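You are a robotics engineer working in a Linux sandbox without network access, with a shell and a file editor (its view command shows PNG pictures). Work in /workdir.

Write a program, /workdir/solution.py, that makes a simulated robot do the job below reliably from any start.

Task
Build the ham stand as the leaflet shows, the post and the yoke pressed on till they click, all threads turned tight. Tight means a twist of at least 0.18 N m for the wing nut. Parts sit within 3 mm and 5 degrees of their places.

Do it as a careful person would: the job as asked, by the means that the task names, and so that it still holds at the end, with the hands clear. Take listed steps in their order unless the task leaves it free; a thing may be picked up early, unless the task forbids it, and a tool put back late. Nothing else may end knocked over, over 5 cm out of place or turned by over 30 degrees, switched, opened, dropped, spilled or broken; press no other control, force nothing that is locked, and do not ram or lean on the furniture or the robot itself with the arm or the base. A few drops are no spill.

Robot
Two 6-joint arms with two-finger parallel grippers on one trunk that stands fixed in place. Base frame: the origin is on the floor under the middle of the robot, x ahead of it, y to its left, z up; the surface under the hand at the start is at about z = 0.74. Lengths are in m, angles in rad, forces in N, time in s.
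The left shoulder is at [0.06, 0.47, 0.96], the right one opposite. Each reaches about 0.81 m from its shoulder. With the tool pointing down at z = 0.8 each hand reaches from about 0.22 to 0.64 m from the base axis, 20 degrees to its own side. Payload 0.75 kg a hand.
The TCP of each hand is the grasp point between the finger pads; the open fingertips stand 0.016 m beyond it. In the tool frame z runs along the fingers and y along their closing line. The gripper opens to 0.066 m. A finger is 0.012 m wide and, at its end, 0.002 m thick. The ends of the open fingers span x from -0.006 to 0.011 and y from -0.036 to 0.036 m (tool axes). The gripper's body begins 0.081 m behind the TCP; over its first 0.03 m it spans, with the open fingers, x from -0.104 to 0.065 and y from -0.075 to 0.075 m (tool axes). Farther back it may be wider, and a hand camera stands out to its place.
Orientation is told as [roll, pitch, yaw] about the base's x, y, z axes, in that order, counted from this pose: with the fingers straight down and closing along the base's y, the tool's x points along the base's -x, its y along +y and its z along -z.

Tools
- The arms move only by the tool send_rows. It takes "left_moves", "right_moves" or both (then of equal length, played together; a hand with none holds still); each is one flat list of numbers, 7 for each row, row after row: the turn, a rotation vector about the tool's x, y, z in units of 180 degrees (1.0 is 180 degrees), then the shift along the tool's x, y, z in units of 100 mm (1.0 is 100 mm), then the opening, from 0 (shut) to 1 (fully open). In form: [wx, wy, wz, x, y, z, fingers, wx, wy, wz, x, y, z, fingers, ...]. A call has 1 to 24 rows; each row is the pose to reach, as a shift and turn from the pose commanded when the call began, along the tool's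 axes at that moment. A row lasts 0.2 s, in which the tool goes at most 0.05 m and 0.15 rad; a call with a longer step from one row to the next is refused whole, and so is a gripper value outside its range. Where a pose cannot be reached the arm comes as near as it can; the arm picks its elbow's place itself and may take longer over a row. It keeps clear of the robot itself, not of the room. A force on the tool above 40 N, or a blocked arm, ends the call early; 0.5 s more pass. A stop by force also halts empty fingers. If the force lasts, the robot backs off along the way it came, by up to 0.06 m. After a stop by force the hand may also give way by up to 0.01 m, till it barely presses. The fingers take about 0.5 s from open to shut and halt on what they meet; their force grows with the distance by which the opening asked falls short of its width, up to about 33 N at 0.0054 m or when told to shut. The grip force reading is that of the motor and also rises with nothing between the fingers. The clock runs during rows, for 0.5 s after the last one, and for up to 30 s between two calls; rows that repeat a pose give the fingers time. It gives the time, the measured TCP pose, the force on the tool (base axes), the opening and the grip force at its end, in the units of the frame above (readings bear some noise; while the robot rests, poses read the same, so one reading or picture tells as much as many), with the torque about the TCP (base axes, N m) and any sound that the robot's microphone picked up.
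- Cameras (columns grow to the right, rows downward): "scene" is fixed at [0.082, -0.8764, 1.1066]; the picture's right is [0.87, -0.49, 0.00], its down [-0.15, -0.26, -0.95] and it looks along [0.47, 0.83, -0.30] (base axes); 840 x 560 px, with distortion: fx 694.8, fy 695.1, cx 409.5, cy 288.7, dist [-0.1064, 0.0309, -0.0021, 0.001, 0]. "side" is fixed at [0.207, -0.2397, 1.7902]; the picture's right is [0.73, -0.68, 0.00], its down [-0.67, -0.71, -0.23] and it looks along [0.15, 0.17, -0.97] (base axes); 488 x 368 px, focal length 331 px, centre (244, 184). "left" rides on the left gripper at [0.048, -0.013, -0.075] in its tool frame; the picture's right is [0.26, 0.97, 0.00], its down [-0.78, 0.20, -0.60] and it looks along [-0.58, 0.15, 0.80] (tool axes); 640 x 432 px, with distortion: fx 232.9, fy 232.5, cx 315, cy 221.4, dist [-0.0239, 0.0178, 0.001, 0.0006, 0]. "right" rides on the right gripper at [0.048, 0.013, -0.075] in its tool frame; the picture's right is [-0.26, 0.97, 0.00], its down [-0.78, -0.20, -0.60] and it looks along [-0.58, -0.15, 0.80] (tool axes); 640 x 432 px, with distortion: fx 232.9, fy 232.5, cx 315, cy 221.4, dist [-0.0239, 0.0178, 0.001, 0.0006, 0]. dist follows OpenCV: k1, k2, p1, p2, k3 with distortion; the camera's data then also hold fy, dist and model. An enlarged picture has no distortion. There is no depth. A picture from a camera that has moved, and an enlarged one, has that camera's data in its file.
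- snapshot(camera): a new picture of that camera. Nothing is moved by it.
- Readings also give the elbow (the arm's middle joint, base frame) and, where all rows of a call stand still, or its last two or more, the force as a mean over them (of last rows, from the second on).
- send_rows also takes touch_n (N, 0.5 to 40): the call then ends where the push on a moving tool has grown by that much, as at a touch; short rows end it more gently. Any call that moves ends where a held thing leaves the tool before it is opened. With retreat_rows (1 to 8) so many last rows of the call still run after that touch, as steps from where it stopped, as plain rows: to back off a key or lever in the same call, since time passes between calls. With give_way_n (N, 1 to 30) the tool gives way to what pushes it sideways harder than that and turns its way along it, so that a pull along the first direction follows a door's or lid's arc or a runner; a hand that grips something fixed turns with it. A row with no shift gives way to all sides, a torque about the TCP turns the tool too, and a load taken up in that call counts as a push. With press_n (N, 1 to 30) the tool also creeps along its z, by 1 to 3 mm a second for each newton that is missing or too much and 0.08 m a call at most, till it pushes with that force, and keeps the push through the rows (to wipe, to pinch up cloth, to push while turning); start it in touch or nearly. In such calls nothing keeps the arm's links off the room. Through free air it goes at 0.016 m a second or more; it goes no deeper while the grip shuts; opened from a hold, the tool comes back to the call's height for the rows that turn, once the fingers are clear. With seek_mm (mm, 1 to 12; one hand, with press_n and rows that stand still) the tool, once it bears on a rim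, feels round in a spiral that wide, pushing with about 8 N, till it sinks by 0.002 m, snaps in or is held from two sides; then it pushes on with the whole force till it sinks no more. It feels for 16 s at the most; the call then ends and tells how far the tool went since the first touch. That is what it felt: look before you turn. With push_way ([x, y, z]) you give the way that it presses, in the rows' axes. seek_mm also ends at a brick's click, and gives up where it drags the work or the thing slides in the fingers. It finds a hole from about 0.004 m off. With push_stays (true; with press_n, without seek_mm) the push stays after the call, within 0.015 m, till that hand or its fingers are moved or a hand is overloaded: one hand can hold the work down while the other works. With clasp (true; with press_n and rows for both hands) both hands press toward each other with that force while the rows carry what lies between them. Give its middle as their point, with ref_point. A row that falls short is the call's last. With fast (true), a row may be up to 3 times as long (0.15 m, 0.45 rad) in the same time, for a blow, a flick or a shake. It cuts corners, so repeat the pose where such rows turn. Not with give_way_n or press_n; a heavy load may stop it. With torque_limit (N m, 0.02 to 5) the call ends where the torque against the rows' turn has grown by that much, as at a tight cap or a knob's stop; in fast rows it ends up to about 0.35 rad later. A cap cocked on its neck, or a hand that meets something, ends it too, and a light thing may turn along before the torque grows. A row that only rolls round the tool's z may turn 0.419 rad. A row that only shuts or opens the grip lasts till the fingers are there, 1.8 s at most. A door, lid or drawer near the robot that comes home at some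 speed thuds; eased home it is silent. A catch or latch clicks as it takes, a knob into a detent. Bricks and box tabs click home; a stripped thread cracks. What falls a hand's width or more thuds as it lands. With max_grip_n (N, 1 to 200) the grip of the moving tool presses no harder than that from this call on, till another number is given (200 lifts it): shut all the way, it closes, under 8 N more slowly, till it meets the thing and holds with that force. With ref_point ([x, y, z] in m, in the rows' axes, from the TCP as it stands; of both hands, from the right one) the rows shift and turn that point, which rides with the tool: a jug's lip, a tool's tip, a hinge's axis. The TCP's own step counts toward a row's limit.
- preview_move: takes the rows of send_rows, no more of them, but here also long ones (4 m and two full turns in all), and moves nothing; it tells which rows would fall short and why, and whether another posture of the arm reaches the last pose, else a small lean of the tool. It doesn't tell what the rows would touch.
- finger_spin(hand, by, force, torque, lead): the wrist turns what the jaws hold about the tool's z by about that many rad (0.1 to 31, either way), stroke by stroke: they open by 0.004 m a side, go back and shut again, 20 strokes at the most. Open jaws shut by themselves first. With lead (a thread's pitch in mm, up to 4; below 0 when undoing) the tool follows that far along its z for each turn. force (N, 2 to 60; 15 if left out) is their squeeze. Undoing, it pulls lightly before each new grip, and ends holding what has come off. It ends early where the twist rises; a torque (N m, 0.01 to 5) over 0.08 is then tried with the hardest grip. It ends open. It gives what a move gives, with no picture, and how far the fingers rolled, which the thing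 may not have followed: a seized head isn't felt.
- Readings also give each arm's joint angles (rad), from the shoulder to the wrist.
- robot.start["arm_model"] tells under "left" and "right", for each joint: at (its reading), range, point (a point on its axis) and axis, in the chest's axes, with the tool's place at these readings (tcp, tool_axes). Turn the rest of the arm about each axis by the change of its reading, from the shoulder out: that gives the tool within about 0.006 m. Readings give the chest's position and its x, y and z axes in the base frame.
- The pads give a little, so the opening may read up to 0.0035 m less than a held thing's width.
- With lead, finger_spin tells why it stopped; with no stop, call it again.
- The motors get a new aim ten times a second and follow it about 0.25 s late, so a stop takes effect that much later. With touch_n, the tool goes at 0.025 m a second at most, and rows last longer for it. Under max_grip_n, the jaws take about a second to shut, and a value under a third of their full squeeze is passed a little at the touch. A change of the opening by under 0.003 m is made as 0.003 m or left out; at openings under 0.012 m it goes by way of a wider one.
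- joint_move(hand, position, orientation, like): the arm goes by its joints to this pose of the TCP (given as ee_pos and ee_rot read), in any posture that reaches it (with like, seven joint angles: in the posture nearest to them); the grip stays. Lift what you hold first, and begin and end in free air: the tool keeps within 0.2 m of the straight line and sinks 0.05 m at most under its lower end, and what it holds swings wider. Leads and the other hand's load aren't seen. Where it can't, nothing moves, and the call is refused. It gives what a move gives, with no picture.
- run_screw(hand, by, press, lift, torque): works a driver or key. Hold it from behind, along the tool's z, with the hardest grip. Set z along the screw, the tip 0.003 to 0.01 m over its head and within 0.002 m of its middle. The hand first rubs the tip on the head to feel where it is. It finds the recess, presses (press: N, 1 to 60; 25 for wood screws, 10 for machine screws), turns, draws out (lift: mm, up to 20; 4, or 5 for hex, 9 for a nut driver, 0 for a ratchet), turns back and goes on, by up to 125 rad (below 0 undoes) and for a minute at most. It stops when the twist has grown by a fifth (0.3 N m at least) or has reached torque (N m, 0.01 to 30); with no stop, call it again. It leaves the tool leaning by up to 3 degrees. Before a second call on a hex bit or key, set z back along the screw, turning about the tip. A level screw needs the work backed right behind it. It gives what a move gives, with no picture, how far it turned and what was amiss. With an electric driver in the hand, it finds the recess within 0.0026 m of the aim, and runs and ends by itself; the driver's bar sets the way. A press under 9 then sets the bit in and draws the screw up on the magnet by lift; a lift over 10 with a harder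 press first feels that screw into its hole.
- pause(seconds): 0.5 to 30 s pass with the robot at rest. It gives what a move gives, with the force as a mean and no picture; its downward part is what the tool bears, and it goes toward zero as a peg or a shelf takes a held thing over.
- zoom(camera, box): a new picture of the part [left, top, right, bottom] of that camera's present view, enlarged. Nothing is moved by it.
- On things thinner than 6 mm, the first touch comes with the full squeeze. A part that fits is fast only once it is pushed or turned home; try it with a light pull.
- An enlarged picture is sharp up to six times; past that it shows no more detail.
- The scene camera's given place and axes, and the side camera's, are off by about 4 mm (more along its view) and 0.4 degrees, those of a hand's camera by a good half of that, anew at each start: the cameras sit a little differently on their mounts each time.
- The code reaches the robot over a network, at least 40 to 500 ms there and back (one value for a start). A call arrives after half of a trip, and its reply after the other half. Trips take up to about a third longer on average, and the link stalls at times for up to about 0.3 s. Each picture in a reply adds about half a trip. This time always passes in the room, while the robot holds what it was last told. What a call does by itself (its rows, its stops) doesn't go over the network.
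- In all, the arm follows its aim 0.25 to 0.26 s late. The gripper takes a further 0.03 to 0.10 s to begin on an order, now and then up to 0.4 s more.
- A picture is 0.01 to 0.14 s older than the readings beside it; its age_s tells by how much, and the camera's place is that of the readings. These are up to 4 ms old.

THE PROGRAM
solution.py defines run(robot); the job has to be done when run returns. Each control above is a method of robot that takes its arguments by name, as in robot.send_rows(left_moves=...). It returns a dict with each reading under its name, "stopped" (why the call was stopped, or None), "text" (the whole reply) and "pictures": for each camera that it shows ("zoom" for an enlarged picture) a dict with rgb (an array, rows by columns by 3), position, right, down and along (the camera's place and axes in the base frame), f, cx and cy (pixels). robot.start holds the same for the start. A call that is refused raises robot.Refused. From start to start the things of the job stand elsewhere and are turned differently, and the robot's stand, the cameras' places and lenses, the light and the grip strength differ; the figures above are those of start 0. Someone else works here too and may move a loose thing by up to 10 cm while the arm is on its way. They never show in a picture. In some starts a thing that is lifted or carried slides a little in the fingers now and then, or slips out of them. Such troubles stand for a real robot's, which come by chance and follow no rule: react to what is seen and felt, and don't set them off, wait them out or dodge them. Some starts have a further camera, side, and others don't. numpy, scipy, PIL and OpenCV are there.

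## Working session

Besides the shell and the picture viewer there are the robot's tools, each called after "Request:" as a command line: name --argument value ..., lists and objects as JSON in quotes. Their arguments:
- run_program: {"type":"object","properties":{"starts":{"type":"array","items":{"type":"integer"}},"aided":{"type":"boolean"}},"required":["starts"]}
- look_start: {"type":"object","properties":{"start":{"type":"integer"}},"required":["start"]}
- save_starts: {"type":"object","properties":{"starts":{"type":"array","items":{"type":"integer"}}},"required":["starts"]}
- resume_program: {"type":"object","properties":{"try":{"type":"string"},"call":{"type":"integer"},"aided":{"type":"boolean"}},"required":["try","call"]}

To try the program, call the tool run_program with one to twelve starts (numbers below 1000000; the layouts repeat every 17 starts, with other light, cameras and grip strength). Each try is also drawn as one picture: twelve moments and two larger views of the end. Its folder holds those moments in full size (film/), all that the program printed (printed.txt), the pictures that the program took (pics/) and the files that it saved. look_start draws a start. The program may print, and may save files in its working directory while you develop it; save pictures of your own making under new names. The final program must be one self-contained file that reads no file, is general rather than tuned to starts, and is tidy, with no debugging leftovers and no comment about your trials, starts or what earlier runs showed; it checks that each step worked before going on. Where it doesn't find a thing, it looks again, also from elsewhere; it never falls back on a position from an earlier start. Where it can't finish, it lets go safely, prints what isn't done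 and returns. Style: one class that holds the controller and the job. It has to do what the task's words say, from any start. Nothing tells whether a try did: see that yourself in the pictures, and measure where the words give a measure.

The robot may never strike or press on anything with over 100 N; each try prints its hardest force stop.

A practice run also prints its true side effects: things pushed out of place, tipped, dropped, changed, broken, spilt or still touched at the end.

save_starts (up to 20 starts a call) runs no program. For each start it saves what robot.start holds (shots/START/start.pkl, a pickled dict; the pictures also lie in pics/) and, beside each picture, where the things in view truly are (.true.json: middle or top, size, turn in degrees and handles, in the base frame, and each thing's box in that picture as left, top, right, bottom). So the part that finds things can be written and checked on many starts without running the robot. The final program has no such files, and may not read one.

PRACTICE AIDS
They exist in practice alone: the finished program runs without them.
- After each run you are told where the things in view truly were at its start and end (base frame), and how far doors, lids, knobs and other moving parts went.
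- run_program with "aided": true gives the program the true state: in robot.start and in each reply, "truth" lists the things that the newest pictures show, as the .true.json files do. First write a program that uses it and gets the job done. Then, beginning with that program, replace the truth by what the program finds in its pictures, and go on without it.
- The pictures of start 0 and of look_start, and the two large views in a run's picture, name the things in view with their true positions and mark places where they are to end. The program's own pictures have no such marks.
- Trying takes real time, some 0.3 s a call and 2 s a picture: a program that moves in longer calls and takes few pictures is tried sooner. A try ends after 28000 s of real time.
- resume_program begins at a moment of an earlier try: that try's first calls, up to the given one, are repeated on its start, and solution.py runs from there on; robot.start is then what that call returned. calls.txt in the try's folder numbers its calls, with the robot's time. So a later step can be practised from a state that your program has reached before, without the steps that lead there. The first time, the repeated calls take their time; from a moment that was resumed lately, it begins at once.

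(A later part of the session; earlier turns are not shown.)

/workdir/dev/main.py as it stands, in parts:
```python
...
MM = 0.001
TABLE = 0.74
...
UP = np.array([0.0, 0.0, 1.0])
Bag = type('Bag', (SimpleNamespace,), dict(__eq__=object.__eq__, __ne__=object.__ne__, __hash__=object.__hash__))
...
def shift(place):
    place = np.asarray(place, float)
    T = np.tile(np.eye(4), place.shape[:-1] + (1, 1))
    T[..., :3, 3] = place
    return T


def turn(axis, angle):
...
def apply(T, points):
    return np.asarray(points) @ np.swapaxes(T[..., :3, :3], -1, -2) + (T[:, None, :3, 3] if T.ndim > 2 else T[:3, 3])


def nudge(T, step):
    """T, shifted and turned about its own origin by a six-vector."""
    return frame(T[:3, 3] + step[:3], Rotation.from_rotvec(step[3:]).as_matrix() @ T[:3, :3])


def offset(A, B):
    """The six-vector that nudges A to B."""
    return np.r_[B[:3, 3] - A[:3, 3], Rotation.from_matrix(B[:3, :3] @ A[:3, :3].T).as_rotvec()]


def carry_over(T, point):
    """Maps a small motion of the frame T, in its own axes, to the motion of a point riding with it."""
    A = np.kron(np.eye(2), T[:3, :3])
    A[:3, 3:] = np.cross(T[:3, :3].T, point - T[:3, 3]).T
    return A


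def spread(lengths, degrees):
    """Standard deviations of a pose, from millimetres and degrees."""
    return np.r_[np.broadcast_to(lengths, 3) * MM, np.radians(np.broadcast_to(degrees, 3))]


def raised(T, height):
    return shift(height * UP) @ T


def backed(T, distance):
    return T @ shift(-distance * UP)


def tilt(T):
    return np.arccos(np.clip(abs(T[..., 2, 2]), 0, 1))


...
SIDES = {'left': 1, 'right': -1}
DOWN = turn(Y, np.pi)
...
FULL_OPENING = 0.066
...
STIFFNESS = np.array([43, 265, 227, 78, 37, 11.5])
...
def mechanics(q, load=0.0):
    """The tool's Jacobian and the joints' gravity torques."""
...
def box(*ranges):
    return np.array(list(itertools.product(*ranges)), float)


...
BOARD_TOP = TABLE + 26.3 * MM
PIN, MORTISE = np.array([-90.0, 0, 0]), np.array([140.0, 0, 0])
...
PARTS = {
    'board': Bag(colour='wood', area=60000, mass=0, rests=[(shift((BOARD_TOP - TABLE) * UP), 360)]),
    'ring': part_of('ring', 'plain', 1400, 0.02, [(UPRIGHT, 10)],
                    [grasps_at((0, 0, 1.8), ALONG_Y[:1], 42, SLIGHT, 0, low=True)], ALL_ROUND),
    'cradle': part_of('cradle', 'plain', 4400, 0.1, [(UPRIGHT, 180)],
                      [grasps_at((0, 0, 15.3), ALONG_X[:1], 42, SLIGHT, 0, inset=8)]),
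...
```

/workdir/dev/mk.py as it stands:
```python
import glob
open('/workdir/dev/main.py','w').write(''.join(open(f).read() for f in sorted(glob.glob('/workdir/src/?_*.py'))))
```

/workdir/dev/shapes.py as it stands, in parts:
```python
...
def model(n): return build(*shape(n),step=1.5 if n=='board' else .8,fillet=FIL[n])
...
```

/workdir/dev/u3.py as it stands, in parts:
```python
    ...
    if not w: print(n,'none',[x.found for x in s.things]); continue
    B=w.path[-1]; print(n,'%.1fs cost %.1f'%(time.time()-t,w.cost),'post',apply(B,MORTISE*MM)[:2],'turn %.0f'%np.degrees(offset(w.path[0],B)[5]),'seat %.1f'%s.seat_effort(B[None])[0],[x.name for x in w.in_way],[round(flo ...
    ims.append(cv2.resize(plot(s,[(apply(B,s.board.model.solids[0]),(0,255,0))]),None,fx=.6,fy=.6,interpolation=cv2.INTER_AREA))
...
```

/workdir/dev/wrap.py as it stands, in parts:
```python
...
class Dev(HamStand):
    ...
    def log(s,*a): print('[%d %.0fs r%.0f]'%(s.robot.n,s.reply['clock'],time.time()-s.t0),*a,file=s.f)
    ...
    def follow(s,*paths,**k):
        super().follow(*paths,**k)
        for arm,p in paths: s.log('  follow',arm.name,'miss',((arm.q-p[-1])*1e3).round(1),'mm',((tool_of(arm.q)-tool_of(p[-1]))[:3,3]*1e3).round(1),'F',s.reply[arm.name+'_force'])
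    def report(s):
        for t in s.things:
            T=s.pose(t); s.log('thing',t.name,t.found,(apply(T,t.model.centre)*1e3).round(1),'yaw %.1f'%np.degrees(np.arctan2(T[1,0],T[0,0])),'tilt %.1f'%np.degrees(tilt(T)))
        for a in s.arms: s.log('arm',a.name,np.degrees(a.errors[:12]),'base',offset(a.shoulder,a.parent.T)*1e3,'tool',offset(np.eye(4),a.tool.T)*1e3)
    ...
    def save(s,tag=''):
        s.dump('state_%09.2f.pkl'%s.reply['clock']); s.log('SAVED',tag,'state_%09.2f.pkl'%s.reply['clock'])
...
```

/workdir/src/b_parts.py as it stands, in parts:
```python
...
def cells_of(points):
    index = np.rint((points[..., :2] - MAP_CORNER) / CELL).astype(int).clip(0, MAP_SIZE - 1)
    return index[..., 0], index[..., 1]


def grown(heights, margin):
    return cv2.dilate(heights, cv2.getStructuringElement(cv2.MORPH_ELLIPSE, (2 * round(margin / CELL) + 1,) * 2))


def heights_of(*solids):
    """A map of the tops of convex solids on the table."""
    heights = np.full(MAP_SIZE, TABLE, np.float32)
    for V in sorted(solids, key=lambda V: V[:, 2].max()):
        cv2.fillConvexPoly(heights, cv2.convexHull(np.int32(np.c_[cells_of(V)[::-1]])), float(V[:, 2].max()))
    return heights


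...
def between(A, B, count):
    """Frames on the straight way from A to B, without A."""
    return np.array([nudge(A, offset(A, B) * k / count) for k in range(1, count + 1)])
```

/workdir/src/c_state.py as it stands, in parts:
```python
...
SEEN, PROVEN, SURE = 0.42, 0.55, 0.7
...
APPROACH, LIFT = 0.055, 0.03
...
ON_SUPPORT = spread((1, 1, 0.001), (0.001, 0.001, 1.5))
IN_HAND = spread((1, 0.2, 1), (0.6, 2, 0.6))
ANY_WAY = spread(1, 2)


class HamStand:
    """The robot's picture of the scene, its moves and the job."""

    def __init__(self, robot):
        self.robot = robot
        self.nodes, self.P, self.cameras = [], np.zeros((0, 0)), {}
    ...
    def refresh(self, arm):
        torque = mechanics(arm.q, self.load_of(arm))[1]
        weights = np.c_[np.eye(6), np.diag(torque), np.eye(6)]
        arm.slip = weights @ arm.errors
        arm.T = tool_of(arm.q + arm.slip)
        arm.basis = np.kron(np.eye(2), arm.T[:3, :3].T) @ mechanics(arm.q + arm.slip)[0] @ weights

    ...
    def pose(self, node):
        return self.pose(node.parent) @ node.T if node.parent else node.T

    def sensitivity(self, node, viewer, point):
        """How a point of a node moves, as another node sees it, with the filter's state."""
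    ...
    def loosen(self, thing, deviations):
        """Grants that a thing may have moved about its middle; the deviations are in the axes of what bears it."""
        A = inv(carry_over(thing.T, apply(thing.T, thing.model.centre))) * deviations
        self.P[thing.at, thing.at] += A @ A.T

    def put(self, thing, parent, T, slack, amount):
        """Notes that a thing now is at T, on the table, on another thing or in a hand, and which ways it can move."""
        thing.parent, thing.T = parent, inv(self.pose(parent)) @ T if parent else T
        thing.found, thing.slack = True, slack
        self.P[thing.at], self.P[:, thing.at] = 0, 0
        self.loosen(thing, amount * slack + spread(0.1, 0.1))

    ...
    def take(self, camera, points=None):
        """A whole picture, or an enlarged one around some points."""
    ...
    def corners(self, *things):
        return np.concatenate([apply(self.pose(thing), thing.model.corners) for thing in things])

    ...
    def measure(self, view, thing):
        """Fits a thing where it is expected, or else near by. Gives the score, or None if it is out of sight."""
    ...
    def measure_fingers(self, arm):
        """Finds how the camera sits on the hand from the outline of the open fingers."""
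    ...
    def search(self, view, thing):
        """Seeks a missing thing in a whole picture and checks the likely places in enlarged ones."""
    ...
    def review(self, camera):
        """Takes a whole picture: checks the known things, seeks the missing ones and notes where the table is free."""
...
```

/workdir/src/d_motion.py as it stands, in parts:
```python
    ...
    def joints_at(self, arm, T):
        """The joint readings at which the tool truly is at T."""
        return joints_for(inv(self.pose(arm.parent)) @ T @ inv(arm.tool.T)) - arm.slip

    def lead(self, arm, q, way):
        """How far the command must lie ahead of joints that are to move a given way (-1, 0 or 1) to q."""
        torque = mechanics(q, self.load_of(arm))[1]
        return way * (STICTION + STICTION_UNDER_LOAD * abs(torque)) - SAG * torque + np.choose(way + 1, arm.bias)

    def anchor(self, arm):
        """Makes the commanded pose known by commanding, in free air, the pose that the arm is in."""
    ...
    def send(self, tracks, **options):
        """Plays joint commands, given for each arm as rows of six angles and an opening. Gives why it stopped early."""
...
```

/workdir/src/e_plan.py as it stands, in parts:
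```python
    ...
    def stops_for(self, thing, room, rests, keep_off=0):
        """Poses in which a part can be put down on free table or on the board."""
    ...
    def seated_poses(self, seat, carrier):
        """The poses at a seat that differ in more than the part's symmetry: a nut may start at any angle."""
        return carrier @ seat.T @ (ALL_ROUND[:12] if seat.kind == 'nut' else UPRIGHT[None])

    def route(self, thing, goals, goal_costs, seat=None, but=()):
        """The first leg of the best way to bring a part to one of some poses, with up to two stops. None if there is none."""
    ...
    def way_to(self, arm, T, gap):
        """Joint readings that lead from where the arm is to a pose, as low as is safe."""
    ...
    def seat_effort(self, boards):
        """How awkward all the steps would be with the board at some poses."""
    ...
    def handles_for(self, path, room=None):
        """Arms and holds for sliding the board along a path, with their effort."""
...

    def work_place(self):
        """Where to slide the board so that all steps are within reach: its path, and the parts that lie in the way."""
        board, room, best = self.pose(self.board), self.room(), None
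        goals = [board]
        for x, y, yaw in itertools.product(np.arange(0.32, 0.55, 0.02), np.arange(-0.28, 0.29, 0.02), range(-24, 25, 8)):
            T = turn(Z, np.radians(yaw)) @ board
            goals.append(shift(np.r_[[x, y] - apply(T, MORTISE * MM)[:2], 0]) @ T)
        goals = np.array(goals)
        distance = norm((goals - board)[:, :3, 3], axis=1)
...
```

```bash
cd /workdir; python3 - <<'E'
p='src/e_plan.py'; s=open(p).read()
a=s.index("    def work_place(self):")
s=s[:a]+'''    def sweep(self, goal, room):
        """The board's path to a pose, the area it covers, the parts in its way and whether anything else is."""
        board = self.pose(self.board)
        path = np.r_[board[None], between(board, goal, 8)]
        prints = [apply(T, self.board.model.solids[0]) for T in path]
        now, area = (np.uint8(heights_of(*solids) > TABLE + MM) for solids in (prints[:1], prints))
        blocked = (grown(area, 8 * MM) & room.taken & (grown(now, 10 * MM) == 0)).sum() > 12
        area = grown(area, 14 * MM)
        in_way = [thing for thing in self.things[1:] if thing.found and thing.parent is None
                  and area[cells_of(apply(self.pose(thing), PARTS[thing.name].skin))].any()]
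        return Bag(path=path, area=area, in_way=in_way, blocked=blocked)

    def work_place(self):
        """The sweep that brings all steps within easy reach, or None if the board had best stay."""
        board, room = self.pose(self.board), self.room()
        goals = []
        for x, y, yaw in itertools.product(np.arange(0.32, 0.55, 0.02), np.arange(-0.28, 0.29, 0.02), range(-24, 25, 8)):
            T = turn(Z, np.radians(yaw)) @ board
            goals.append(shift(np.r_[[x, y] - apply(T, MORTISE * MM)[:2], 0]) @ T)
        goals = np.array([T for T in goals if norm((T - board)[:3, 3]) < 0.32])
        costs = (2 * self.seat_effort(goals) + 6 * norm((goals - board)[:, :3, 3], axis=1)
                 + 2 * norm((goals - board)[:, :2, 0], axis=1) ** 2)
        best, least = None, 2 * self.seat_effort(board[None])[0] - 4
        for goal, cost in sorted(zip(goals, costs), key=lambda pair: pair[1]):
            if cost >= least:
                break
            sweep = self.sweep(goal, room)
            cost += 1.2 * len(sweep.in_way)
            if cost < least and not sweep.blocked:
                whole, rest = (sum(handle.cost for handle in self.handles_for(sweep.path[k:])) / 2 for k in (0, 4))
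                if cost + min(whole, rest + 2) < least:
                    best, least = sweep, cost + min(whole, rest + 2)
        return best
'''
open(p,'w').write(s)
p='src/d_motion.py'; s=open(p).read()
s+='''
    def travel(self, arm, T, gap=None):
        """A move through free air that keeps clear of all things."""
        self.follow((arm, self.way_to(arm, T, max(arm.gap, gap or 0))), opening=gap and gap / FULL_OPENING)

    def line(self, arm, T, step=0.015):
        here = self.pose(arm.tool)
        path = self.joints_at(arm, between(here, T, int(norm(offset(here, T)[:3]) / step) + 1))
        if np.isnan(path).any():
            raise RuntimeError(f'the {arm.name} arm falls short')
        return path

    def glide(self, arm, T, step=0.015, free=True):
        self.follow((arm, self.line(arm, T, step)), free=free)

    def trim(self, arm, T, point, tolerances):
        """Mends a small error at a point with the joints that do so most surely. Tells whether that was worth a move."""
        here, J = self.pose(arm.tool), mechanics(arm.q + arm.slip)[0]
        weigh = carry_over(shift(here[:3, 3]), point) / tolerances[:, None]
        J, error = weigh @ J, weigh @ offset(here, T)
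        best, least = None, error @ error - 0.5
        for chosen in itertools.product((0, 1), repeat=6):
            A = J * chosen
            step = np.linalg.solve(A.T @ A + np.eye(6) / 0.05 ** 2, A.T @ error)
            cost = norm(error - A @ step) ** 2 + norm(A * 0.0012) ** 2
            if cost < least:
                best, least = step, cost
        if best is not None:
            self.follow((arm, [arm.q + best]))
        return best is not None

    def push(self, arm, T, force, point, step=0.004):
        """Moves straight to a pose and bears down there at a point, by commanding past it as far as the joints yield."""
        path = self.line(arm, T, step)
        J = carry_over(shift(T[:3, 3]), point) @ mechanics(path[-1])[0]
        give = np.linspace(0, force, int(force / 5) + 2)[1:, None] * (J[:3].T @ -UP) / STIFFNESS
        way = np.sign(np.round((path[-1] - arm.q) / 0.002)).astype(int)
        rows = [q + self.lead(arm, q, way) for q in path]
        rows += list(rows[-1] + give[[*range(len(give)), -1, -1]])
        if self.send([(arm, np.c_[rows, np.full(len(rows), arm.opening)])]):
            raise RuntimeError('a push was stopped')

    def relax(self, arm):
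        self.send([(arm, [np.r_[arm.q + self.lead(arm, arm.q, np.zeros(6, int)), arm.opening]] * 2)])

    def set_fingers(self, arm, gap):
        self.send([(arm, [np.r_[arm.command, gap / FULL_OPENING]] * 3)])
'''
open(p,'w').write(s)
p='src/c_state.py'; s=open(p).read()
s=s.replace("ANY_WAY = spread(1, 2)\n",'''ANY_WAY = spread(1, 2)
COARSE, FINE = spread(1, 1.5), spread((0.4, 0.4, 1.5), 0.7)

# Poses of the left hand, mirrored for the right: place, turn towards the middle, lean ahead and lean aside.
AT_REST = (0.3, 0.42, 1.03, 0, 0, 0)
VIEWS = [(0.29, 0.36, 1.045, 0, 0.35, 0), (0.29, 0.12, 1.045, 0.3, 0.35, 0), (0.46, 0.06, 1.03, 0.3, 0.45, 0),
         (0.46, 0.16, 0.98, -0.5, 0.4, -0.35), (0.5, 0.36, 1.02, 0.1, 0.3, 0)]
''')
open(p,'w').write(s)
E
cat > src/f_handle.py <<'E'

    # ------------------------------------------------------------ handling

    def station(self, arm, x, y, z, yaw, lean, roll):
        side = SIDES[arm.name]
        return shift((x, side * y, z)) @ turn(Z, -side * yaw) @ turn(Y, -lean) @ turn(X, side * roll) @ DOWN

    def retire(self, *arms):
        for arm in arms:
            T = self.station(arm, *AT_REST)
            if norm(offset(self.pose(arm.tool), T)[:3]) > 0.03:
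                self.travel(arm, T, FULL_OPENING)

    def look(self, camera, *things, around=None):
        """Measures things in one picture, enlarged around some points or around the first thing."""
        view = self.take(camera, self.corners(things[0]) if around is None else around)
        return [self.measure(view, thing) for thing in things]

    def confirm(self, arm, thing, around=None):
        """Measures a thing from the hand; one that doesn't show there counts as lost."""
        if (self.look(arm.camera, thing, around=around)[0] or 0) < SEEN:
            thing.found = False
            raise RuntimeError(f'the {thing.name} is not where it was')

    def reach(self, arm, thing, hold, gap):
        """Brings the open fingers to a hold on a thing, steering by the hand's camera."""
        def around():
            return apply(self.pose(thing) @ hold, box(*[(-60, 60)] * 3) * MM) if thing is self.board else None

        for _ in range(2):
            target = self.pose(thing) @ hold
            self.travel(arm, backed(target, APPROACH), gap)
            self.confirm(arm, thing, around())
            if norm(offset(target, self.pose(thing) @ hold) / spread(15, 12)) < 1:
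                break
        self.glide(arm, backed(self.pose(thing) @ hold, 0.02))
        self.confirm(arm, thing, around())
        self.glide(arm, backed(self.pose(thing) @ hold, 0.001), 0.005)
        for _ in range(3):
            self.look(arm.camera, thing, around=around())
            target = self.pose(thing) @ hold
            if not self.trim(arm, target, target[:3, 3], COARSE):
                break

    def grip(self, arm, width):
        self.set_fingers(arm, 0)
        return -5 * MM < arm.gap - width < 2 * MM

    def let_go(self, arm, gap):
        self.relax(arm)
        self.set_fingers(arm, gap)
        arm.held = None
        self.refresh(arm)

    def pick(self, thing, leg):
        """Takes a part and lifts it."""
        arm = leg.arm
        self.retire(*(other for other in self.arms if other is not arm))
        self.reach(arm, thing, leg.hold, leg.opening)
        if not self.grip(arm, leg.width):
            thing.doubts[leg.index] += 2
            self.loosen(thing, 3 * ON_SUPPORT)
            raise RuntimeError(f'the fingers missed the {thing.name}')
        tool = self.pose(arm.tool)
        error = offset(inv(leg.hold), inv(tool) @ self.pose(thing) @ leg.hold @ inv(leg.hold))
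        error = offset(np.eye(4), inv(tool) @ self.pose(thing) @ leg.hold) * [1, 0, 1, 0, 1, 0]
        self.put(thing, arm.tool, tool @ nudge(np.eye(4), error) @ inv(leg.hold), IN_HAND, 1)
        arm.held = thing
        self.glide(arm, raised(tool, LIFT))
        self.check_hold(arm, leg)

    def check_hold(self, arm, leg):
        if arm.gap < leg.width - 5 * MM:
            raise RuntimeError(f'the {arm.held.name} slipped out')
        self.look(arm.camera, arm.held)

    def set_down(self, thing, leg):
        """Puts the held part down on the table or on the board."""
        arm = leg.arm
        support = self.board if apply(leg.goal, thing.model.corners)[:, 2].min() > TABLE + 0.012 else None
        self.travel(arm, raised(leg.goal, LIFT) @ inv(thing.T))
        self.check_hold(arm, leg)
        view = self.take(arm.camera)
        for other in self.things:
            if other.found and other is not thing:
                self.measure(view, other)
        self.glide(arm, raised(leg.goal, 0.008) @ inv(thing.T))
        self.glide(arm, raised(leg.goal, -0.003) @ inv(thing.T), 0.003, free=False)
        error = offset(leg.goal, self.pose(thing)) * [1, 1, 0, 0, 0, 1]
        self.let_go(arm, leg.opening)
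        self.put(thing, support, nudge(leg.goal, error), ON_SUPPORT, 3)
        self.glide(arm, backed(self.pose(arm.tool), APPROACH))
        self.confirm(arm, thing)

    def carrier_of(self, seat):
        return next(thing for thing in self.things if thing.name == seat.carrier)

    def off_seat(self, thing, seat, goal):
        """How a part lies off its goal, in the carrier's axes."""
        return offset(goal, inv(self.pose(self.carrier_of(seat))) @ self.pose(thing))

    def doubt(self, thing, carrier, point):
        """How uncertain a point of a part is against its carrier, sideways."""
        A = self.sensitivity(thing, carrier, point)[:2]
        return np.sqrt(np.trace(A @ self.P @ A.T))

    def study(self, arm, seat):
        """Measures the held part against what it goes on."""
        thing, carrier = arm.held, self.carrier_of(seat)
        place = self.pose(carrier) @ seat.T
        around = np.r_[self.corners(thing), apply(place, box(*[(-45, 45)] * 2, (-10, 20)) * MM)]
        near = [other for other in self.things if other.seat and other is not carrier]
        self.look(arm.camera, carrier, thing, *near, around=around)

    def line_up(self, arm, seat, goal, height, aside):
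        """Holds the part at a height over its seat."""
        thing, carrier = arm.held, self.carrier_of(seat)
        for _ in range(4):
            self.study(arm, seat)
            place = self.pose(carrier) @ shift(height * UP + aside) @ goal
            tip = apply(place, thing.model.corners[:, 2].min() * UP)
            if not self.trim(arm, place @ inv(thing.T), tip, FINE):
                break

    def insert(self, thing, seat, leg):
        """Slides the held part onto its seat and lets go."""
        arm, carrier = leg.arm, self.carrier_of(seat)
        goal = inv(self.pose(carrier)) @ leg.goal

        def over(height, aside=0):
            return self.pose(carrier) @ shift(height * UP + aside) @ goal @ inv(thing.T)

        self.travel(arm, over(seat.depth + LIFT, seat.sideways))
        self.check_hold(arm, leg)
        self.measure(self.take(arm.camera), self.board)
        self.study(arm, seat)
        self.glide(arm, over(seat.depth + 0.006, seat.sideways), 0.008)
        for attempt in range(6):
            aside = min(attempt // 2, 1) * 0.0012 * np.array([np.cos(2.4 * attempt), np.sin(2.4 * attempt), 0])
            self.line_up(arm, seat, goal, seat.depth + 0.003, aside)
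            self.glide(arm, over(seat.depth - 0.006, aside), 0.003, free=False)
            self.study(arm, seat)
            if self.off_seat(thing, seat, goal)[Z] < seat.depth - 0.003:
                break
            self.glide(arm, over(seat.depth + 0.004))
        else:
            raise RuntimeError(f'the {thing.name} does not go on')
        for force in (3, 10, 18):
            self.push(arm, over(0), force, apply(self.pose(carrier), goal[:3, 3]))
            self.relax(arm)
            self.study(arm, seat)
            if self.off_seat(thing, seat, goal)[Z] < 0.0015:
                break
        T = self.pose(thing)
        self.let_go(arm, leg.opening)
        self.put(thing, carrier, T, ANY_WAY, 1)
        self.glide(arm, backed(self.pose(arm.tool), APPROACH))
        self.look(arm.camera, thing, carrier)

    def slide(self, path):
        """Slides the board along a path by those of its handles that are within reach."""
        handles = [handle for handle in self.handles_for(path, self.room(self.board)) if handle.cost < np.inf]
        self.retire(*self.arms)
        for handle in handles:
            self.reach(handle.arm, self.board, handle.hold, handle.opening)
        for handle in handles:
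            if not self.grip(handle.arm, handle.width):
                raise RuntimeError('the fingers missed the board')
        start = self.pose(self.board)
        moves = between(start, path[-1], int(norm((path[-1] - start)[:3, 3]) / 0.008) + 3) @ inv(start)
        tools = [self.pose(handle.arm.tool) for handle in handles]
        self.follow(*((h.arm, self.joints_at(h.arm, moves @ T)) for h, T in zip(handles, tools)), free=False)
        lag = np.mean([offset(moves[-1] @ T, self.pose(h.arm.tool)) for h, T in zip(handles, tools)], 0)
        self.put(self.board, None, nudge(path[-1], lag * [1, 1, 0, 0, 0, 0]), ON_SUPPORT, 5)
        for handle in handles:
            self.let_go(handle.arm, handle.opening)
        for handle in handles:
            self.glide(handle.arm, backed(self.pose(handle.arm.tool), APPROACH))
            self.measure(self.take(handle.arm.camera), self.board)

    # ------------------------------------------------------------ the job

    def survey(self):
        """Looks the table over with both hands."""
        for arm in self.arms:
            self.anchor(arm)
        self.follow(*((arm, [self.joints_at(arm, self.station(arm, *AT_REST))]) for arm in self.arms))
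        self.search(self.take(self.cameras['scene']), self.board)
        for arm in self.arms:
            for view in VIEWS:
                self.follow((arm, [self.joints_at(arm, self.station(arm, *view))]))
                if view is VIEWS[0]:
                    self.measure_fingers(arm)
                self.review(arm.camera)
            self.retire(arm)
        self.review(self.cameras['scene'])

    def park(self, thing, area):
        """Moves a part off an area of the table, and off the places on the board where hands have to work."""
        board, room = self.pose(self.board), self.room(thing)
        ends = [apply(board, box(span, (-90, 90), (0,)) * MM) for span in ((-135, -55), (150, 200))]
        goals = self.stops_for(thing, room, PARTS[thing.name].rests, [grown(area, 0.01), heights_of(*ends) > TABLE + MM])
        costs = 3 * norm((goals - self.pose(thing))[:, :2, 3], axis=1) + (goals[:, 2, 3] > BOARD_TOP - 0.002)
        leg = self.route(thing, goals, costs)
        if not leg:
            raise RuntimeError(f'the {thing.name} cannot be moved out of the way')
        self.pick(thing, leg)
        self.set_down(thing, leg)

    def bring_board_near(self):
        """Takes one step towards having the board within easy reach. Tells whether any was needed."""
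        sweep = stage = self.work_place()
        if not sweep:
            return False
        pin, wall = (handle.cost < np.inf for handle in self.handles_for(sweep.path))
        if not (pin and wall):
            stage = self.sweep(sweep.path[0] @ shift((0.06 if pin else -0.06, 0, 0)), self.room())
        for thing in stage.in_way:
            self.park(thing, sweep.area | stage.area)
        self.slide(stage.path)
        return True

    def mount(self, seat):
        """Takes one leg of a part's way to its seat."""
        loose = [thing for thing in self.things if thing.name == seat.kind and not thing.seat]
        thing = loose[0]
        goals = self.seated_poses(seat, self.pose(self.carrier_of(seat)))
        leg = self.route(thing, goals, 0, seat)
        if not leg:
            raise RuntimeError(f'there is no way to bring the {thing.name} to its place')
        self.pick(thing, leg)
        if leg.last:
            self.insert(thing, seat, leg)
            thing.seat = seat
        else:
            self.set_down(thing, leg)
E
sed -i '/error = offset(inv(leg.hold), inv(tool)/d' src/f_handle.py
python3 dev/mk.py
cat >> dev/wrap.py <<'E'
def _trace(name,fmt):
    def f(s,*a,**k):
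        s.log('>',name,fmt(s,*a,**k)); return getattr(HamStand,name)(s,*a,**k)
    setattr(Dev,name,f)
def _leg(l): return '%s %s legs %d last %d'%(l.arm.name,l.index,l.legs,l.last)+' goal %s'%l.goal[:3,3].round(3)
_trace('pick',lambda s,t,l:t.name+' '+_leg(l)+' lean %.0f'%np.degrees(tilt(s.pose(t)@l.hold)))
_trace('set_down',lambda s,t,l:t.name)
_trace('insert',lambda s,t,seat,l:t.name+' lean %.0f'%np.degrees(tilt(l.goal@l.hold)))
_trace('slide',lambda s,p:'%s -> %s'%(apply(p[0],MORTISE*MM).round(3),apply(p[-1],MORTISE*MM).round(3)))
def _wrap(name,fmt):
    def f(s,*a,**k):
        r=getattr(HamStand,name)(s,*a,**k); s.log('  ',name,fmt(s,r,*a,**k)); return r
    setattr(Dev,name,f)
U=np.r_[[1e3]*3,[57.3]*3]
_wrap('set_fingers',lambda s,r,a,g:'%s ask %.1f gap %.1f F %.1f'%(a.name,g*1e3,a.gap*1e3,s.reply[a.name+'_grip_force']))
_wrap('off_seat',lambda s,r,*a:(r*U).round(1))
_wrap('push',lambda s,r,a,T,f,*b,**k:'%s N: left %s F %s'%(f,(offset(T,s.pose(a.tool))*U).round(1),s.reply[a.name+'_force']))
def _trim(s,arm,T,point,tol):
    e=lambda:(carry_over(shift(s.pose(arm.tool)[:3,3]),point)@offset(s.pose(arm.tool),T)*U).round(1); a=e(); q=arm.q
    r=HamStand.trim(s,arm,T,point,tol); s.log('   trim',a,'->',*((e(),((arm.q-q)*1e3).round(0)) if r else ['ok'])); return r
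Dev.trim=_trim
def _study(s,arm,seat):
    HamStand.study(s,arm,seat); t=arm.held; s.log('   doubt %.2f'%(1e3*s.doubt(t,s.carrier_of(seat),apply(s.pose(t),t.model.corners[:,2].min()*UP))))
Dev.study=_study
E
cat > solution.py <<'E'
import sys; sys.path.insert(0,'/workdir/dev')
from wrap import *
def run(robot):
    s=Dev(robot)
    try:
        s.survey(); s.report(); s.save('survey')
    except Exception: traceback.print_exc(file=sys.stdout)
E
cd dev; python3 -c "import wrap"; sed -i "s/B=w.path\[-1\]; print(n,'%.1fs cost %.1f'%(time.time()-t,w.cost)/B=w.path[-1]; print(n,'%.1fs'%(time.time()-t)/" u3.py
```

```text
(no output)
```

Request:
run_program --starts '[5,0]'

```text
start 5: the program ran to its end; ended at 58 s after 42 calls; force stops 0; side effects: none; picture: runs/011_start5/film.png
truly, at the start (base frame, m): ham stand board middle [0.56, 0.042, 0.764], turned -85.0 degrees; glide ring middle [0.528, 0.321, 0.744], turned -22.0 degrees; swivel cradle middle [0.395, 0.358, 0.76], turned 127.0 degrees; wooden brace middle [0.354, 0.044, 0.749], turned -117.0 degrees; clamp bar middle [0.386, -0.29, 0.747], turned -69.0 degrees; wooden post middle [0.355, -0.132, 0.754], turned -86.0 degrees; hoof yoke middle [0.589, -0.273, 0.756], turned -103.0 degrees; wing nut middle [0.336, 0.26, 0.751], turned 162.0 degrees; wing nut middle [0.535, 0.406, 0.751], turned -141.0 degrees; sealing ring middle [0.375, -0.44, 0.76], turned 90.0 degrees; star disc middle [0.46, -0.44, 0.761], turned 90.0 degrees; disc board middle [0.46, -0.44, 0.749], turned -90.0 degrees
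truly, at the end (base frame, m): ham stand board middle [0.56, 0.042, 0.764], turned -85.0 degrees; glide ring middle [0.528, 0.321, 0.744], turned -22.0 degrees; swivel cradle middle [0.395, 0.358, 0.76], turned 127.0 degrees; wooden brace middle [0.354, 0.044, 0.749], turned -117.0 degrees; clamp bar middle [0.386, -0.29, 0.747], turned -69.0 degrees; wooden post middle [0.355, -0.132, 0.754], turned -86.0 degrees; hoof yoke middle [0.589, -0.273, 0.756], turned -103.0 degrees; wing nut middle [0.336, 0.26, 0.751], turned 162.0 degrees; wing nut middle [0.535, 0.406, 0.751], turned -141.0 degrees; sealing ring middle [0.375, -0.44, 0.76], turned 90.0 degrees; star disc middle [0.46, -0.44, 0.761], turned 90.0 degrees; folded blue t-shirt middle [0.4, 0.575, 0.771], turned -89.0 degrees; handle knob middle [0.365, -0.57, 0.749], turned 90.0 degrees; disc board middle [0.46, -0.44, 0.749], turned -90.0 degrees; folded white t-shirt middle [0.41, 0.579, 0.75], turned -91.0 degrees; ribbon disc middle [0.545, -0.44, 0.761], turned 90.0 degrees

start 0: the program ran to its end; ended at 60 s after 44 calls; force stops 0; side effects: none; picture: runs/011_start0/film.png
truly, at the start (base frame, m): ham stand board middle [0.568, -0.052, 0.764], turned -89.0 degrees; glide ring middle [0.367, 0.166, 0.744], turned 39.0 degrees; swivel cradle middle [0.387, 0.295, 0.76], turned -95.0 degrees; wooden brace middle [0.326, -0.08, 0.749], turned -104.0 degrees; clamp bar middle [0.288, -0.294, 0.747], turned -1.0 degrees; wooden post middle [0.4, -0.295, 0.754], turned -118.0 degrees; hoof yoke middle [0.55, -0.368, 0.776], turned -77.0 degrees; wing nut middle [0.329, 0.076, 0.751], turned 80.0 degrees; wing nut middle [0.425, 0.06, 0.751], turned 73.0 degrees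; star disc middle [0.46, -0.54, 0.761], turned 90.0 degrees; sealing ring middle [0.375, -0.54, 0.76], turned 90.0 degrees; disc board middle [0.46, -0.54, 0.749], turned -90.0 degrees; ribbon disc middle [0.545, -0.54, 0.761], turned 90.0 degrees; leaflet middle [0.773, -0.162, 0.873], turned -91.0 degrees
truly, at the end (base frame, m): ham stand board middle [0.568, -0.052, 0.764], turned -89.0 degrees; glide ring middle [0.367, 0.166, 0.744], turned 39.0 degrees; swivel cradle middle [0.387, 0.295, 0.76], turned -95.0 degrees; wooden brace middle [0.326, -0.08, 0.749], turned -104.0 degrees; clamp bar middle [0.288, -0.294, 0.747], turned -1.0 degrees; wooden post middle [0.4, -0.295, 0.754], turned -118.0 degrees; hoof yoke middle [0.55, -0.368, 0.776], turned -77.0 degrees; wing nut middle [0.329, 0.076, 0.751], turned 80.0 degrees; wing nut middle [0.425, 0.06, 0.751], turned 73.0 degrees; folded blue t-shirt middle [0.4, 0.475, 0.771], turned -89.0 degrees; folded white t-shirt middle [0.41, 0.479, 0.75], turned -91.0 degrees; sealing ring middle [0.375, -0.54, 0.76], turned 90.0 degrees; star disc middle [0.46, -0.54, 0.761], turned 90.0 degrees; disc board middle [0.46, -0.54, 0.749], turned -90.0 degrees; handle knob middle [0.365, -0.67, 0.749], turned 90.0 degrees; ribbon disc middle [0.545, -0.54, 0.761], turned 90.0 degrees
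```

```bash
cd /workdir; for r in 011_start5 011_start0; do cat runs/$r/printed.txt | head; grep -E "thing|arm |SAVED|REJ|MOVED|guess" runs/$r/log.txt | cut -c1-200; done; cat dev/sheet.py
```

```text
[5 6s r8]    guess v5 board [0.56 0.06] 0.80 831
[5 6s r9]    guess v5 board [0.56 0.06] 0.90 809
[5 6s r9]    guess v5 board [0.58 0.04] 0.80 840
[5 6s r9]    guess v5 board [0.58 0.04] 0.90 810
[5 6s r9]    guess v5 board [0.56 0.06] 0.30 902
[5 6s r9]    guess v5 board [0.56 0.06] 0.32 888
[10 10s r16]    guess v10 ring [0.54 0.32] 0.80 205
[11 10s r18]    guess v11 cradle [0.4  0.36] 0.78 402
[11 10s r18]    guess v11 cradle [0.4  0.36] 0.78 402
[11 10s r18]    guess v11 cradle [0.4  0.36] 0.78 402
[12 10s r20]    guess v12 nut [0.34 0.26] 0.85 208
[12 10s r20]    guess v12 nut [0.34 0.26] 0.85 211
[12 10s r20]    guess v12 nut [0.34 0.26] 0.85 207
[12 10s r20]    guess v12 nut [0.34 0.26] 0.85 207
[12 10s r20]    guess v12 nut [0.34 0.26] 0.86 210
[12 10s r20]    guess v12 nut [0.34 0.26] 0.36 211
[12 10s r20]    guess v12 nut [0.34 0.26] 0.42 210
[12 10s r20]    guess v12 nut [0.34 0.26] 0.37 230
[13 10s r22]    guess v13 nut [ 0.4  -0.02] 0.14 126
[13 10s r22]    guess v13 nut [ 0.39 -0.02] 0.15 115
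[13 10s r22]    guess v13 nut [ 0.39 -0.02] 0.28 73
[13 10s r22]    guess v13 nut [0.38 0.  ] 0.21 70
[13 10s r22]    guess v13 nut [ 0.39 -0.02] None
[13 10s r22]    guess v13 nut [ 0.38 -0.  ] 0.49 25
[13 10s r22]    guess v13 nut [ 0.38 -0.01] 0.31 16
[13 10s r22]    guess v13 nut [ 0.39 -0.02] None
[14 10s r23]    guess v14 nut [0.54 0.41] 0.82 179
[14 10s r23]    guess v14 nut [0.54 0.41] 0.82 178
[14 10s r23]    guess v14 nut [0.54 0.41] 0.83 184
[14 10s r23]    guess v14 nut [0.54 0.41] 0.83 177
[14 10s r23]    guess v14 nut [0.54 0.41] 0.39 185
[14 10s r23]    guess v14 nut [0.54 0.41] 0.34 189
[14 10s r23]    guess v14 nut [0.54 0.41] 0.83 177
[14 10s r24]    guess v14 nut [0.54 0.41] 0.82 178
[17 18s r30]    guess v17 post [ 0.35 -0.06] 0.68 734
[17 18s r31]    guess v17 post [ 0.37 -0.19] 0.47 724
[17 18s r31]    guess v17 post [ 0.35 -0.19] 0.34 712
[17 18s r31]    guess v17 post [ 0.37 -0.06] 0.67 742
[18 18s r33]    guess v18 brace [0.33 0.06] 0.88 395
[18 18s r33]    guess v18 brace [0.33 0.06] 0.41 430
[18 18s r33]    guess v18 brace [0.33 0.05] 0.88 396
[18 18s r33]    guess v18 brace [0.34 0.06] 0.41 431
[18 18s r33]    guess v18 brace [0.37 0.02] 0.11 430
[18 18s r34]    guess v18 brace [0.33 0.05] 0.41 431
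[18 18s r34]    guess v18 brace [0.37 0.03] 0.24 360
[18 18s r34]    guess v18 brace [0.36 0.02] 0.16 386
[19 18s r35]    guess v19 yoke [ 0.46 -0.39] 0.17 568
[19 18s r36]    guess v19 yoke [ 0.45 -0.39] 0.21 515
[19 18s r36]    guess v19 yoke [ 0.45 -0.39] 0.17 569
[19 18s r36]    guess v19 yoke [ 0.45 -0.4 ] 0.22 470
[19 18s r36]    guess v19 yoke [ 0.47 -0.44] 0.18 602
[19 18s r36]    guess v19 yoke [ 0.47 -0.43] 0.16 644
[19 18s r36]    guess v19 yoke [ 0.45 -0.44] 0.18 601
[19 18s r36]    guess v19 yoke [ 0.45 -0.4 ] 0.09 611
[20 18s r38]    guess v20 bar [ 0.39 -0.29] 0.94 471
[20 18s r38]    guess v20 bar [ 0.39 -0.29] 0.94 472
[20 18s r38]    guess v20 bar [ 0.4  -0.29] 0.94 474
[23 26s r42]    guess v23 yoke [ 0.61 -0.24] 0.82 536
[23 26s r42]    guess v23 yoke [ 0.59 -0.25] 0.25 569
[23 26s r43]    guess v23 yoke [ 0.59 -0.23] 0.82 529
[23 26s r43]    guess v23 yoke [ 0.58 -0.25] 0.24 567
[23 26s r43]    guess v23 yoke [ 0.57 -0.24] 0.20 560
[23 26s r43]    guess v23 yoke [ 0.62 -0.24] 0.25 524
[23 26s r43]    guess v23 yoke [ 0.57 -0.25] 0.12 602
[23 26s r43]    guess v23 yoke [ 0.58 -0.28] 0.12 530
[42 58s r75] thing board True [560.7  42.9 766.2] yaw -85.3 tilt 0.2
[42 58s r75] thing ring True [528.8 322.4 744.2] yaw 8.1 tilt 0.1
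[42 58s r75] thing cradle True [395.7 359.5 759.6] yaw 127.2 tilt 0.0
[42 58s r75] thing post True [ 356. -131.  754.] yaw 158.6 tilt 90.0
[42 58s r75] thing brace True [354.7  44.9 749. ] yaw -117.2 tilt 89.9
[42 58s r75] thing yoke True [ 589.4 -271.2  755.9] yaw 128.3 tilt 90.0
[42 58s r75] thing bar True [ 386.2 -288.6  746.9] yaw 111.2 tilt 0.1
[42 58s r75] thing nut True [335.8 261.1 751.5] yaw -18.0 tilt 0.0
[42 58s r75] thing nut True [535.5 407.6 751.4] yaw -141.4 tilt 0.0
[42 58s r75] arm left [-0.18  0.66 -0.28  1.18  1.08  0.91  0.   -0.03 -0.08 -0.    0.03  0.  ] base [ 2.48  0.19  0.55  0.25  3.12 -0.2 ] tool [-0.04  0.64  0.21  1.11  1.56  0.38]
[42 58s r75] arm right [-0.21 -0.24  0.15  0.51 -0.4  -1.29  0.   -0.02  0.03 -0.01 -0.01  0.  ] base [ 2.24 -0.09 -0.33  0.73  5.53 -0.23] tool [-0.66  0.48  0.51 -0.53  0.03 -0.65]
[42 58s r75] SAVED survey state_000058.20.pkl
[5 6s r8]    guess v5 board [ 0.55 -0.07] 0.80 890
[5 6s r9]    guess v5 board [ 0.55 -0.07] 0.90 898
[5 6s r9]    guess v5 board [ 0.55 -0.07] 0.80 887
[5 6s r9]    guess v5 board [ 0.55 -0.07] 0.90 899
[5 6s r9]    guess v5 board [ 0.57 -0.06] 0.80 901
[5 6s r9]    guess v5 board [ 0.57 -0.06] 0.90 897
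[10 10s r16]    guess v10 cradle [0.38 0.29] 0.92 335
[10 10s r16]    guess v10 cradle [0.38 0.29] 0.91 335
[10 10s r16]    guess v10 cradle [0.38 0.3 ] 0.92 335
[11 10s r18]    guess v11 post [0.71 0.71] 0.25 326
[11 10s r18]    guess v11 post [0.66 0.59] 0.25 352
[11 10s r18]    guess v11 post [0.63 0.59] 0.25 388
[11 10s r18]    guess v11 post [0.68 0.72] 0.25 320
[11 10s r18]    guess v11 post [0.73 0.68] 0.25 326
[11 10s r18]    guess v11 post [0.66 0.59] 0.26 361
[11 10s r18]    guess v11 post [0.61 0.6 ] 0.10 366
[11 10s r18]    guess v11 post [0.64 0.72] 0.12 281
[12 10s r20]    guess v12 brace [0.68 0.6 ] 0.39 230
[12 10s r20]    guess v12 brace [0.67 0.6 ] 0.33 259
[12 10s r21]    guess v12 brace [0.66 0.6 ] 0.21 313
[12 10s r21]    guess v12 brace [0.66 0.6 ] 0.31 287
[12 10s r21]    guess v12 brace [0.69 0.62] 0.32 253
[12 10s r21]    guess v12 brace [0.68 0.62] 0.35 245
[12 10s r21]    guess v12 brace [0.65 0.61] 0.27 265
[12 10s r21]    guess v12 brace [0.65 0.6 ] 0.32 279
[13 10s r23]    guess v13 yoke [0.65 0.61] 0.17 368
[13 10s r23]    guess v13 yoke [0.68 0.6 ] 0.23 332
[13 10s r23]    guess v13 yoke [0.64 0.64] 0.16 308
[13 10s r23]    guess v13 yoke [0.69 0.62] 0.21 335
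[13 10s r23]    guess v13 yoke [0.67 0.6 ] 0.19 267
[13 10s r23]    guess v13 yoke [0.65 0.65] 0.13 328
[13 10s r23]    guess v13 yoke [0.64 0.63] 0.17 302
[13 10s r23]    guess v13 yoke [0.65 0.6 ] 0.21 330
[16 18s r29]    guess v16 ring [0.36 0.16] 0.80 235
[17 18s r31]    guess v17 post [ 0.43 -0.25] 0.73 670
[17 18s r31]    guess v17 post [ 0.36 -0.37] 0.60 633
[17 18s r31]    guess v17 post [ 0.4  -0.24] 0.74 672
[17 18s r32]    guess v17 post [ 0.38 -0.37] 0.57 646
[17 18s r32]    guess v17 post [ 0.44 -0.27] 0.50 659
[17 18s r32]    guess v17 post [ 0.34 -0.35] 0.60 627
[18 18s r35]    guess v18 brace [ 0.53 -0.54] 0.63 182
[18 18s r35]    guess v18 brace [ 0.52 -0.55] 0.62 188
[18 18s r35]    guess v18 brace [ 0.47 -0.54] 0.56 204
[18 18s r35]    guess v18 brace [ 0.45 -0.54] 0.57 202
[18 18s r35]    guess v18 brace [ 0.52 -0.54] 0.62 187
[18 18s r35]    guess v18 brace [ 0.47 -0.53] 0.47 194
[18 18s r35]    guess v18 brace [ 0.47 -0.53] 0.56 211
[18 18s r35]    guess v18 brace [ 0.51 -0.53] 0.58 180
[19 18s r37]    guess v19 yoke [ 0.29 -0.06] 0.11 413
[19 18s r37]    guess v19 yoke [ 0.28 -0.07] 0.14 297
[19 18s r37]    guess v19 yoke [ 0.29 -0.07] 0.15 332
[19 18s r37]    guess v19 yoke [ 0.29 -0.08] 0.16 358
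[19 18s r37]    guess v19 yoke [ 0.29 -0.07] 0.16 331
[19 18s r37]    guess v19 yoke [ 0.31 -0.06] 0.17 335
[19 18s r37]    guess v19 yoke [ 0.28 -0.09] 0.18 324
[19 18s r38]    guess v19 yoke [ 0.26 -0.09] 0.12 327
[20 18s r39]    guess v20 yoke [ 0.52 -0.42] 0.45 100
[20 18s r39]    guess v20 yoke [ 0.52 -0.4 ] 0.24 180
[20 18s r39]    guess v20 yoke [ 0.52 -0.44] 0.44 126
[20 18s r39]    guess v20 yoke [ 0.51 -0.4 ] 0.39 202
[20 18s r39]    guess v20 yoke [ 0.55 -0.37] 0.77 129
[20 18s r39]    guess v20 yoke [ 0.53 -0.36] 0.34 156
[20 18s r39]    guess v20 yoke [ 0.55 -0.36] 0.45 98
[20 18s r39]    guess v20 yoke [ 0.54 -0.39] 0.74 134
[21 18s r40]    guess v21 bar [ 0.28 -0.3 ] 0.91 104
[21 18s r40]    guess v21 bar [ 0.28 -0.3 ] 0.91 104
[21 18s r40]    guess v21 bar [ 0.28 -0.24] 0.28 95
[21 18s r40]    guess v21 bar [ 0.27 -0.29] 0.91 104
[22 18s r42]    guess v22 nut [0.33 0.07] 0.70 220
[22 18s r42]    guess v22 nut [0.33 0.07] 0.71 220
[22 18s r42]    guess v22 nut [0.33 0.07] 0.30 224
[22 18s r42]    guess v22 nut [0.33 0.07] 0.32 214
[22 18s r42]    guess v22 nut [0.33 0.07] 0.36 227
[22 18s r42]    guess v22 nut [0.33 0.07] 0.71 222
[22 18s r42]    guess v22 nut [0.33 0.07] 0.36 228
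[22 18s r42]    guess v22 nut [0.33 0.07] 0.69 223
[23 18s r43]    guess v23 nut [0.43 0.06] 0.36 196
[23 18s r43]    guess v23 nut [0.43 0.06] 0.37 192
[23 18s r43]    guess v23 nut [0.43 0.06] 0.36 198
[23 18s r43]    guess v23 nut [0.43 0.06] 0.36 198
[23 18s r43]    guess v23 nut [0.43 0.06] 0.78 221
[23 18s r43]    guess v23 nut [0.43 0.06] 0.79 220
[23 18s r43]    guess v23 nut [0.43 0.06] 0.78 222
[23 18s r43]    guess v23 nut [0.42 0.06] 0.78 220
[36 46s r64]    v36 right brace 0.34 0.45 n 81 d [ 0.8  0.4 -1.2  0.1  0.1  0.1] REJ 
[40 53s r71]    v40 right brace 0.45 0.57 n 67 d [10.   2.3 -0.1  0.   0.  -0.1] m2 4 MOVED
[42 56s r75]    v42 right brace 0.34 0.33 n 112 d [ 0.1 -2.4  1.2 -0.1 -0.  -0.1] REJ 
[44 60s r78]    v44 scene brace 0.14 0.38 n 154 d [-0.5  0.2 -0.3  0.   0.  -0.2] REJ 
[44 60s r78] thing board True [564.2 -53.2 766. ] yaw -88.6 tilt 0.2
[44 60s r78] thing ring True [362.3 165.  744.2] yaw -0.1 tilt 0.0
[44 60s r78] thing cradle True [382.2 294.  759.6] yaw 84.8 tilt 0.0
[44 60s r78] thing post True [ 395.9 -296.8  754. ] yaw 71.2 tilt 89.9
[44 60s r78] thing brace True [ 499.7 -530.6  749. ] yaw 90.3 tilt 90.0
[44 60s r78] thing yoke True [ 546.  -369.8  776. ] yaw 102.8 tilt 0.0
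[44 60s r78] thing bar True [ 284.1 -295.4  747.1] yaw -0.9 tilt 0.0
[44 60s r78] thing nut True [325.1  74.7 751.4] yaw 80.1 tilt 0.0
[44 60s r78] thing nut True [420.6  58.5 751.4] yaw 73.5 tilt 0.0
[44 60s r78] arm left [-1.41  1.1  -0.23  5.04  0.98 -6.82  0.    0.02 -0.08 -0.06  0.03  0.  ] base [-0.09 -2.47  0.49  2.54 -5.53 -1.54] tool [-0.38 -1.32  0.01 -3.54 -4.91 -2.39]
[44 60s r78] arm right [ 1.23 -0.08 -0.03 -3.58  0.18  0.6   0.    0.02  0.    0.08  0.04  0.  ] base [-0.51  0.74  0.24 -0.12  1.01  1.34] tool [ 0.13  0.28  0.05  7.33  1.9  -0.02]
[44 60s r78] SAVED survey state_000059.60.pkl
import sys,cv2,glob,numpy as np
run=glob.glob('/workdir/runs/'+sys.argv[1]+'*')[0]; cols=int(sys.argv[2]); W=int(sys.argv[3]); ims=[]
for a in sys.argv[4:]:
    lo,hi=(list(map(int,a.split('-')))*2)[:2]
    for k in range(lo,hi+1):
        im=cv2.imread(f'{run}/v{k:03d}.jpg') if glob.glob(f'{run}/v{k:03d}.jpg') else None
        if im is not None: ims.append(cv2.resize(im,(W,W*27//40),interpolation=cv2.INTER_AREA))
ims+=[0*ims[0]]*(-len(ims)%cols)
cv2.imwrite('/workdir/pics/a.png',np.vstack([np.hstack(ims[k:k+cols]) for k in range(0,len(ims),cols)]))
```

```bash
cd /workdir; python3 dev/sheet.py 011_start0 3 520 15 17 18 19 20 25 27 36 42; grep -E "blobs|brace|post" runs/011_start0/log.txt | grep -v guess | cut -c1-170
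```

```text
[4 6s r7]   blobs v4 board [(0.94, [0.55, -0.07])]
[9 10s r15]   blobs v9 ring []
[9 10s r15]   blobs v9 cradle [(0.95, [0.38, 0.29])]
[10 10s r16]   blobs v9 post [(0.85, [0.71, 0.71])]
[11 10s r19]   blobs v9 brace [(0.78, [0.68, 0.6])]
[12 10s r21]   blobs v9 yoke [(0.84, [0.65, 0.61])]
[13 10s r23]   blobs v9 bar []
[13 10s r23]   blobs v9 nut []
[13 10s r23]   blobs v9 nut []
[15 18s r28]   blobs v15 ring [(0.97, [0.36, 0.16]), (0.67, [0.28, -0.28])]
[16 18s r30]   blobs v15 post [(0.9, [0.43, -0.25]), (0.83, [0.59, -0.55]), (0.7, [0.33, -0.1])]
[17 18s r32]    v17 left post 0.74 n 662 d [ 0.   0.1  0.1 -0.1  0.  -0.3] m2 1 
[17 18s r33]   blobs v15 brace [(0.93, [0.53, -0.54]), (0.92, [0.29, -0.07]), (0.81, [0.54, -0.44])]
[18 18s r35]    v18 left brace 0.65 0.64 n 182 d [-0.5  0.1  0.  -0.  -0.   0. ] m2 0 
[18 18s r35]   blobs v15 yoke [(0.79, [0.29, -0.06]), (0.77, [0.52, -0.42])]
[20 18s r39]   blobs v15 bar [(0.79, [0.28, -0.3])]
[21 18s r41]   blobs v15 nut [(0.77, [0.33, 0.07]), (0.74, [0.43, 0.06])]
[22 18s r42]   blobs v15 nut [(0.74, [0.43, 0.06])]
[34 42s r61]    v34 right post 0.80 n 171 d [ 2.2  0.8 -3.2  0.3 -0.   0.1] m2 3 
[34 42s r61]    v34 right brace 0.42 0.40 n 55 d [ 0.7 -1.   4.2 -0.5 -0.3 -0.1] m2 8 
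[36 46s r64]    v36 right post 0.89 n 193 d [ 0.7  0.2 -0.8  0.1  0.   0.1] m2 2 
[36 46s r64]    v36 right brace 0.34 0.45 n 81 d [ 0.8  0.4 -1.2  0.1  0.1  0.1] REJ 
[40 53s r71]    v40 right post 0.65 0.68 n 219 d [ 0.   0.1 -0.2 -0.  -0.  -0. ] m2 0 
[40 53s r71]    v40 right brace 0.45 0.57 n 67 d [10.   2.3 -0.1  0.   0.  -0.1] m2 4 MOVED
[42 56s r75]    v42 right brace 0.34 0.33 n 112 d [ 0.1 -2.4  1.2 -0.1 -0.  -0.1] REJ 
[44 60s r78]    v44 scene post 0.82 n 134 d [ 0.1 -0.2 -0.4  0.  -0.   0. ] m2 2 
[44 60s r78]    v44 scene brace 0.14 0.38 n 154 d [-0.5  0.2 -0.3  0.   0.  -0.2] REJ 
[44 60s r78] thing post True [ 395.9 -296.8  754. ] yaw 71.2 tilt 89.9
[44 60s r78] thing brace True [ 499.7 -530.6  749. ] yaw 90.3 tilt 90.0
```

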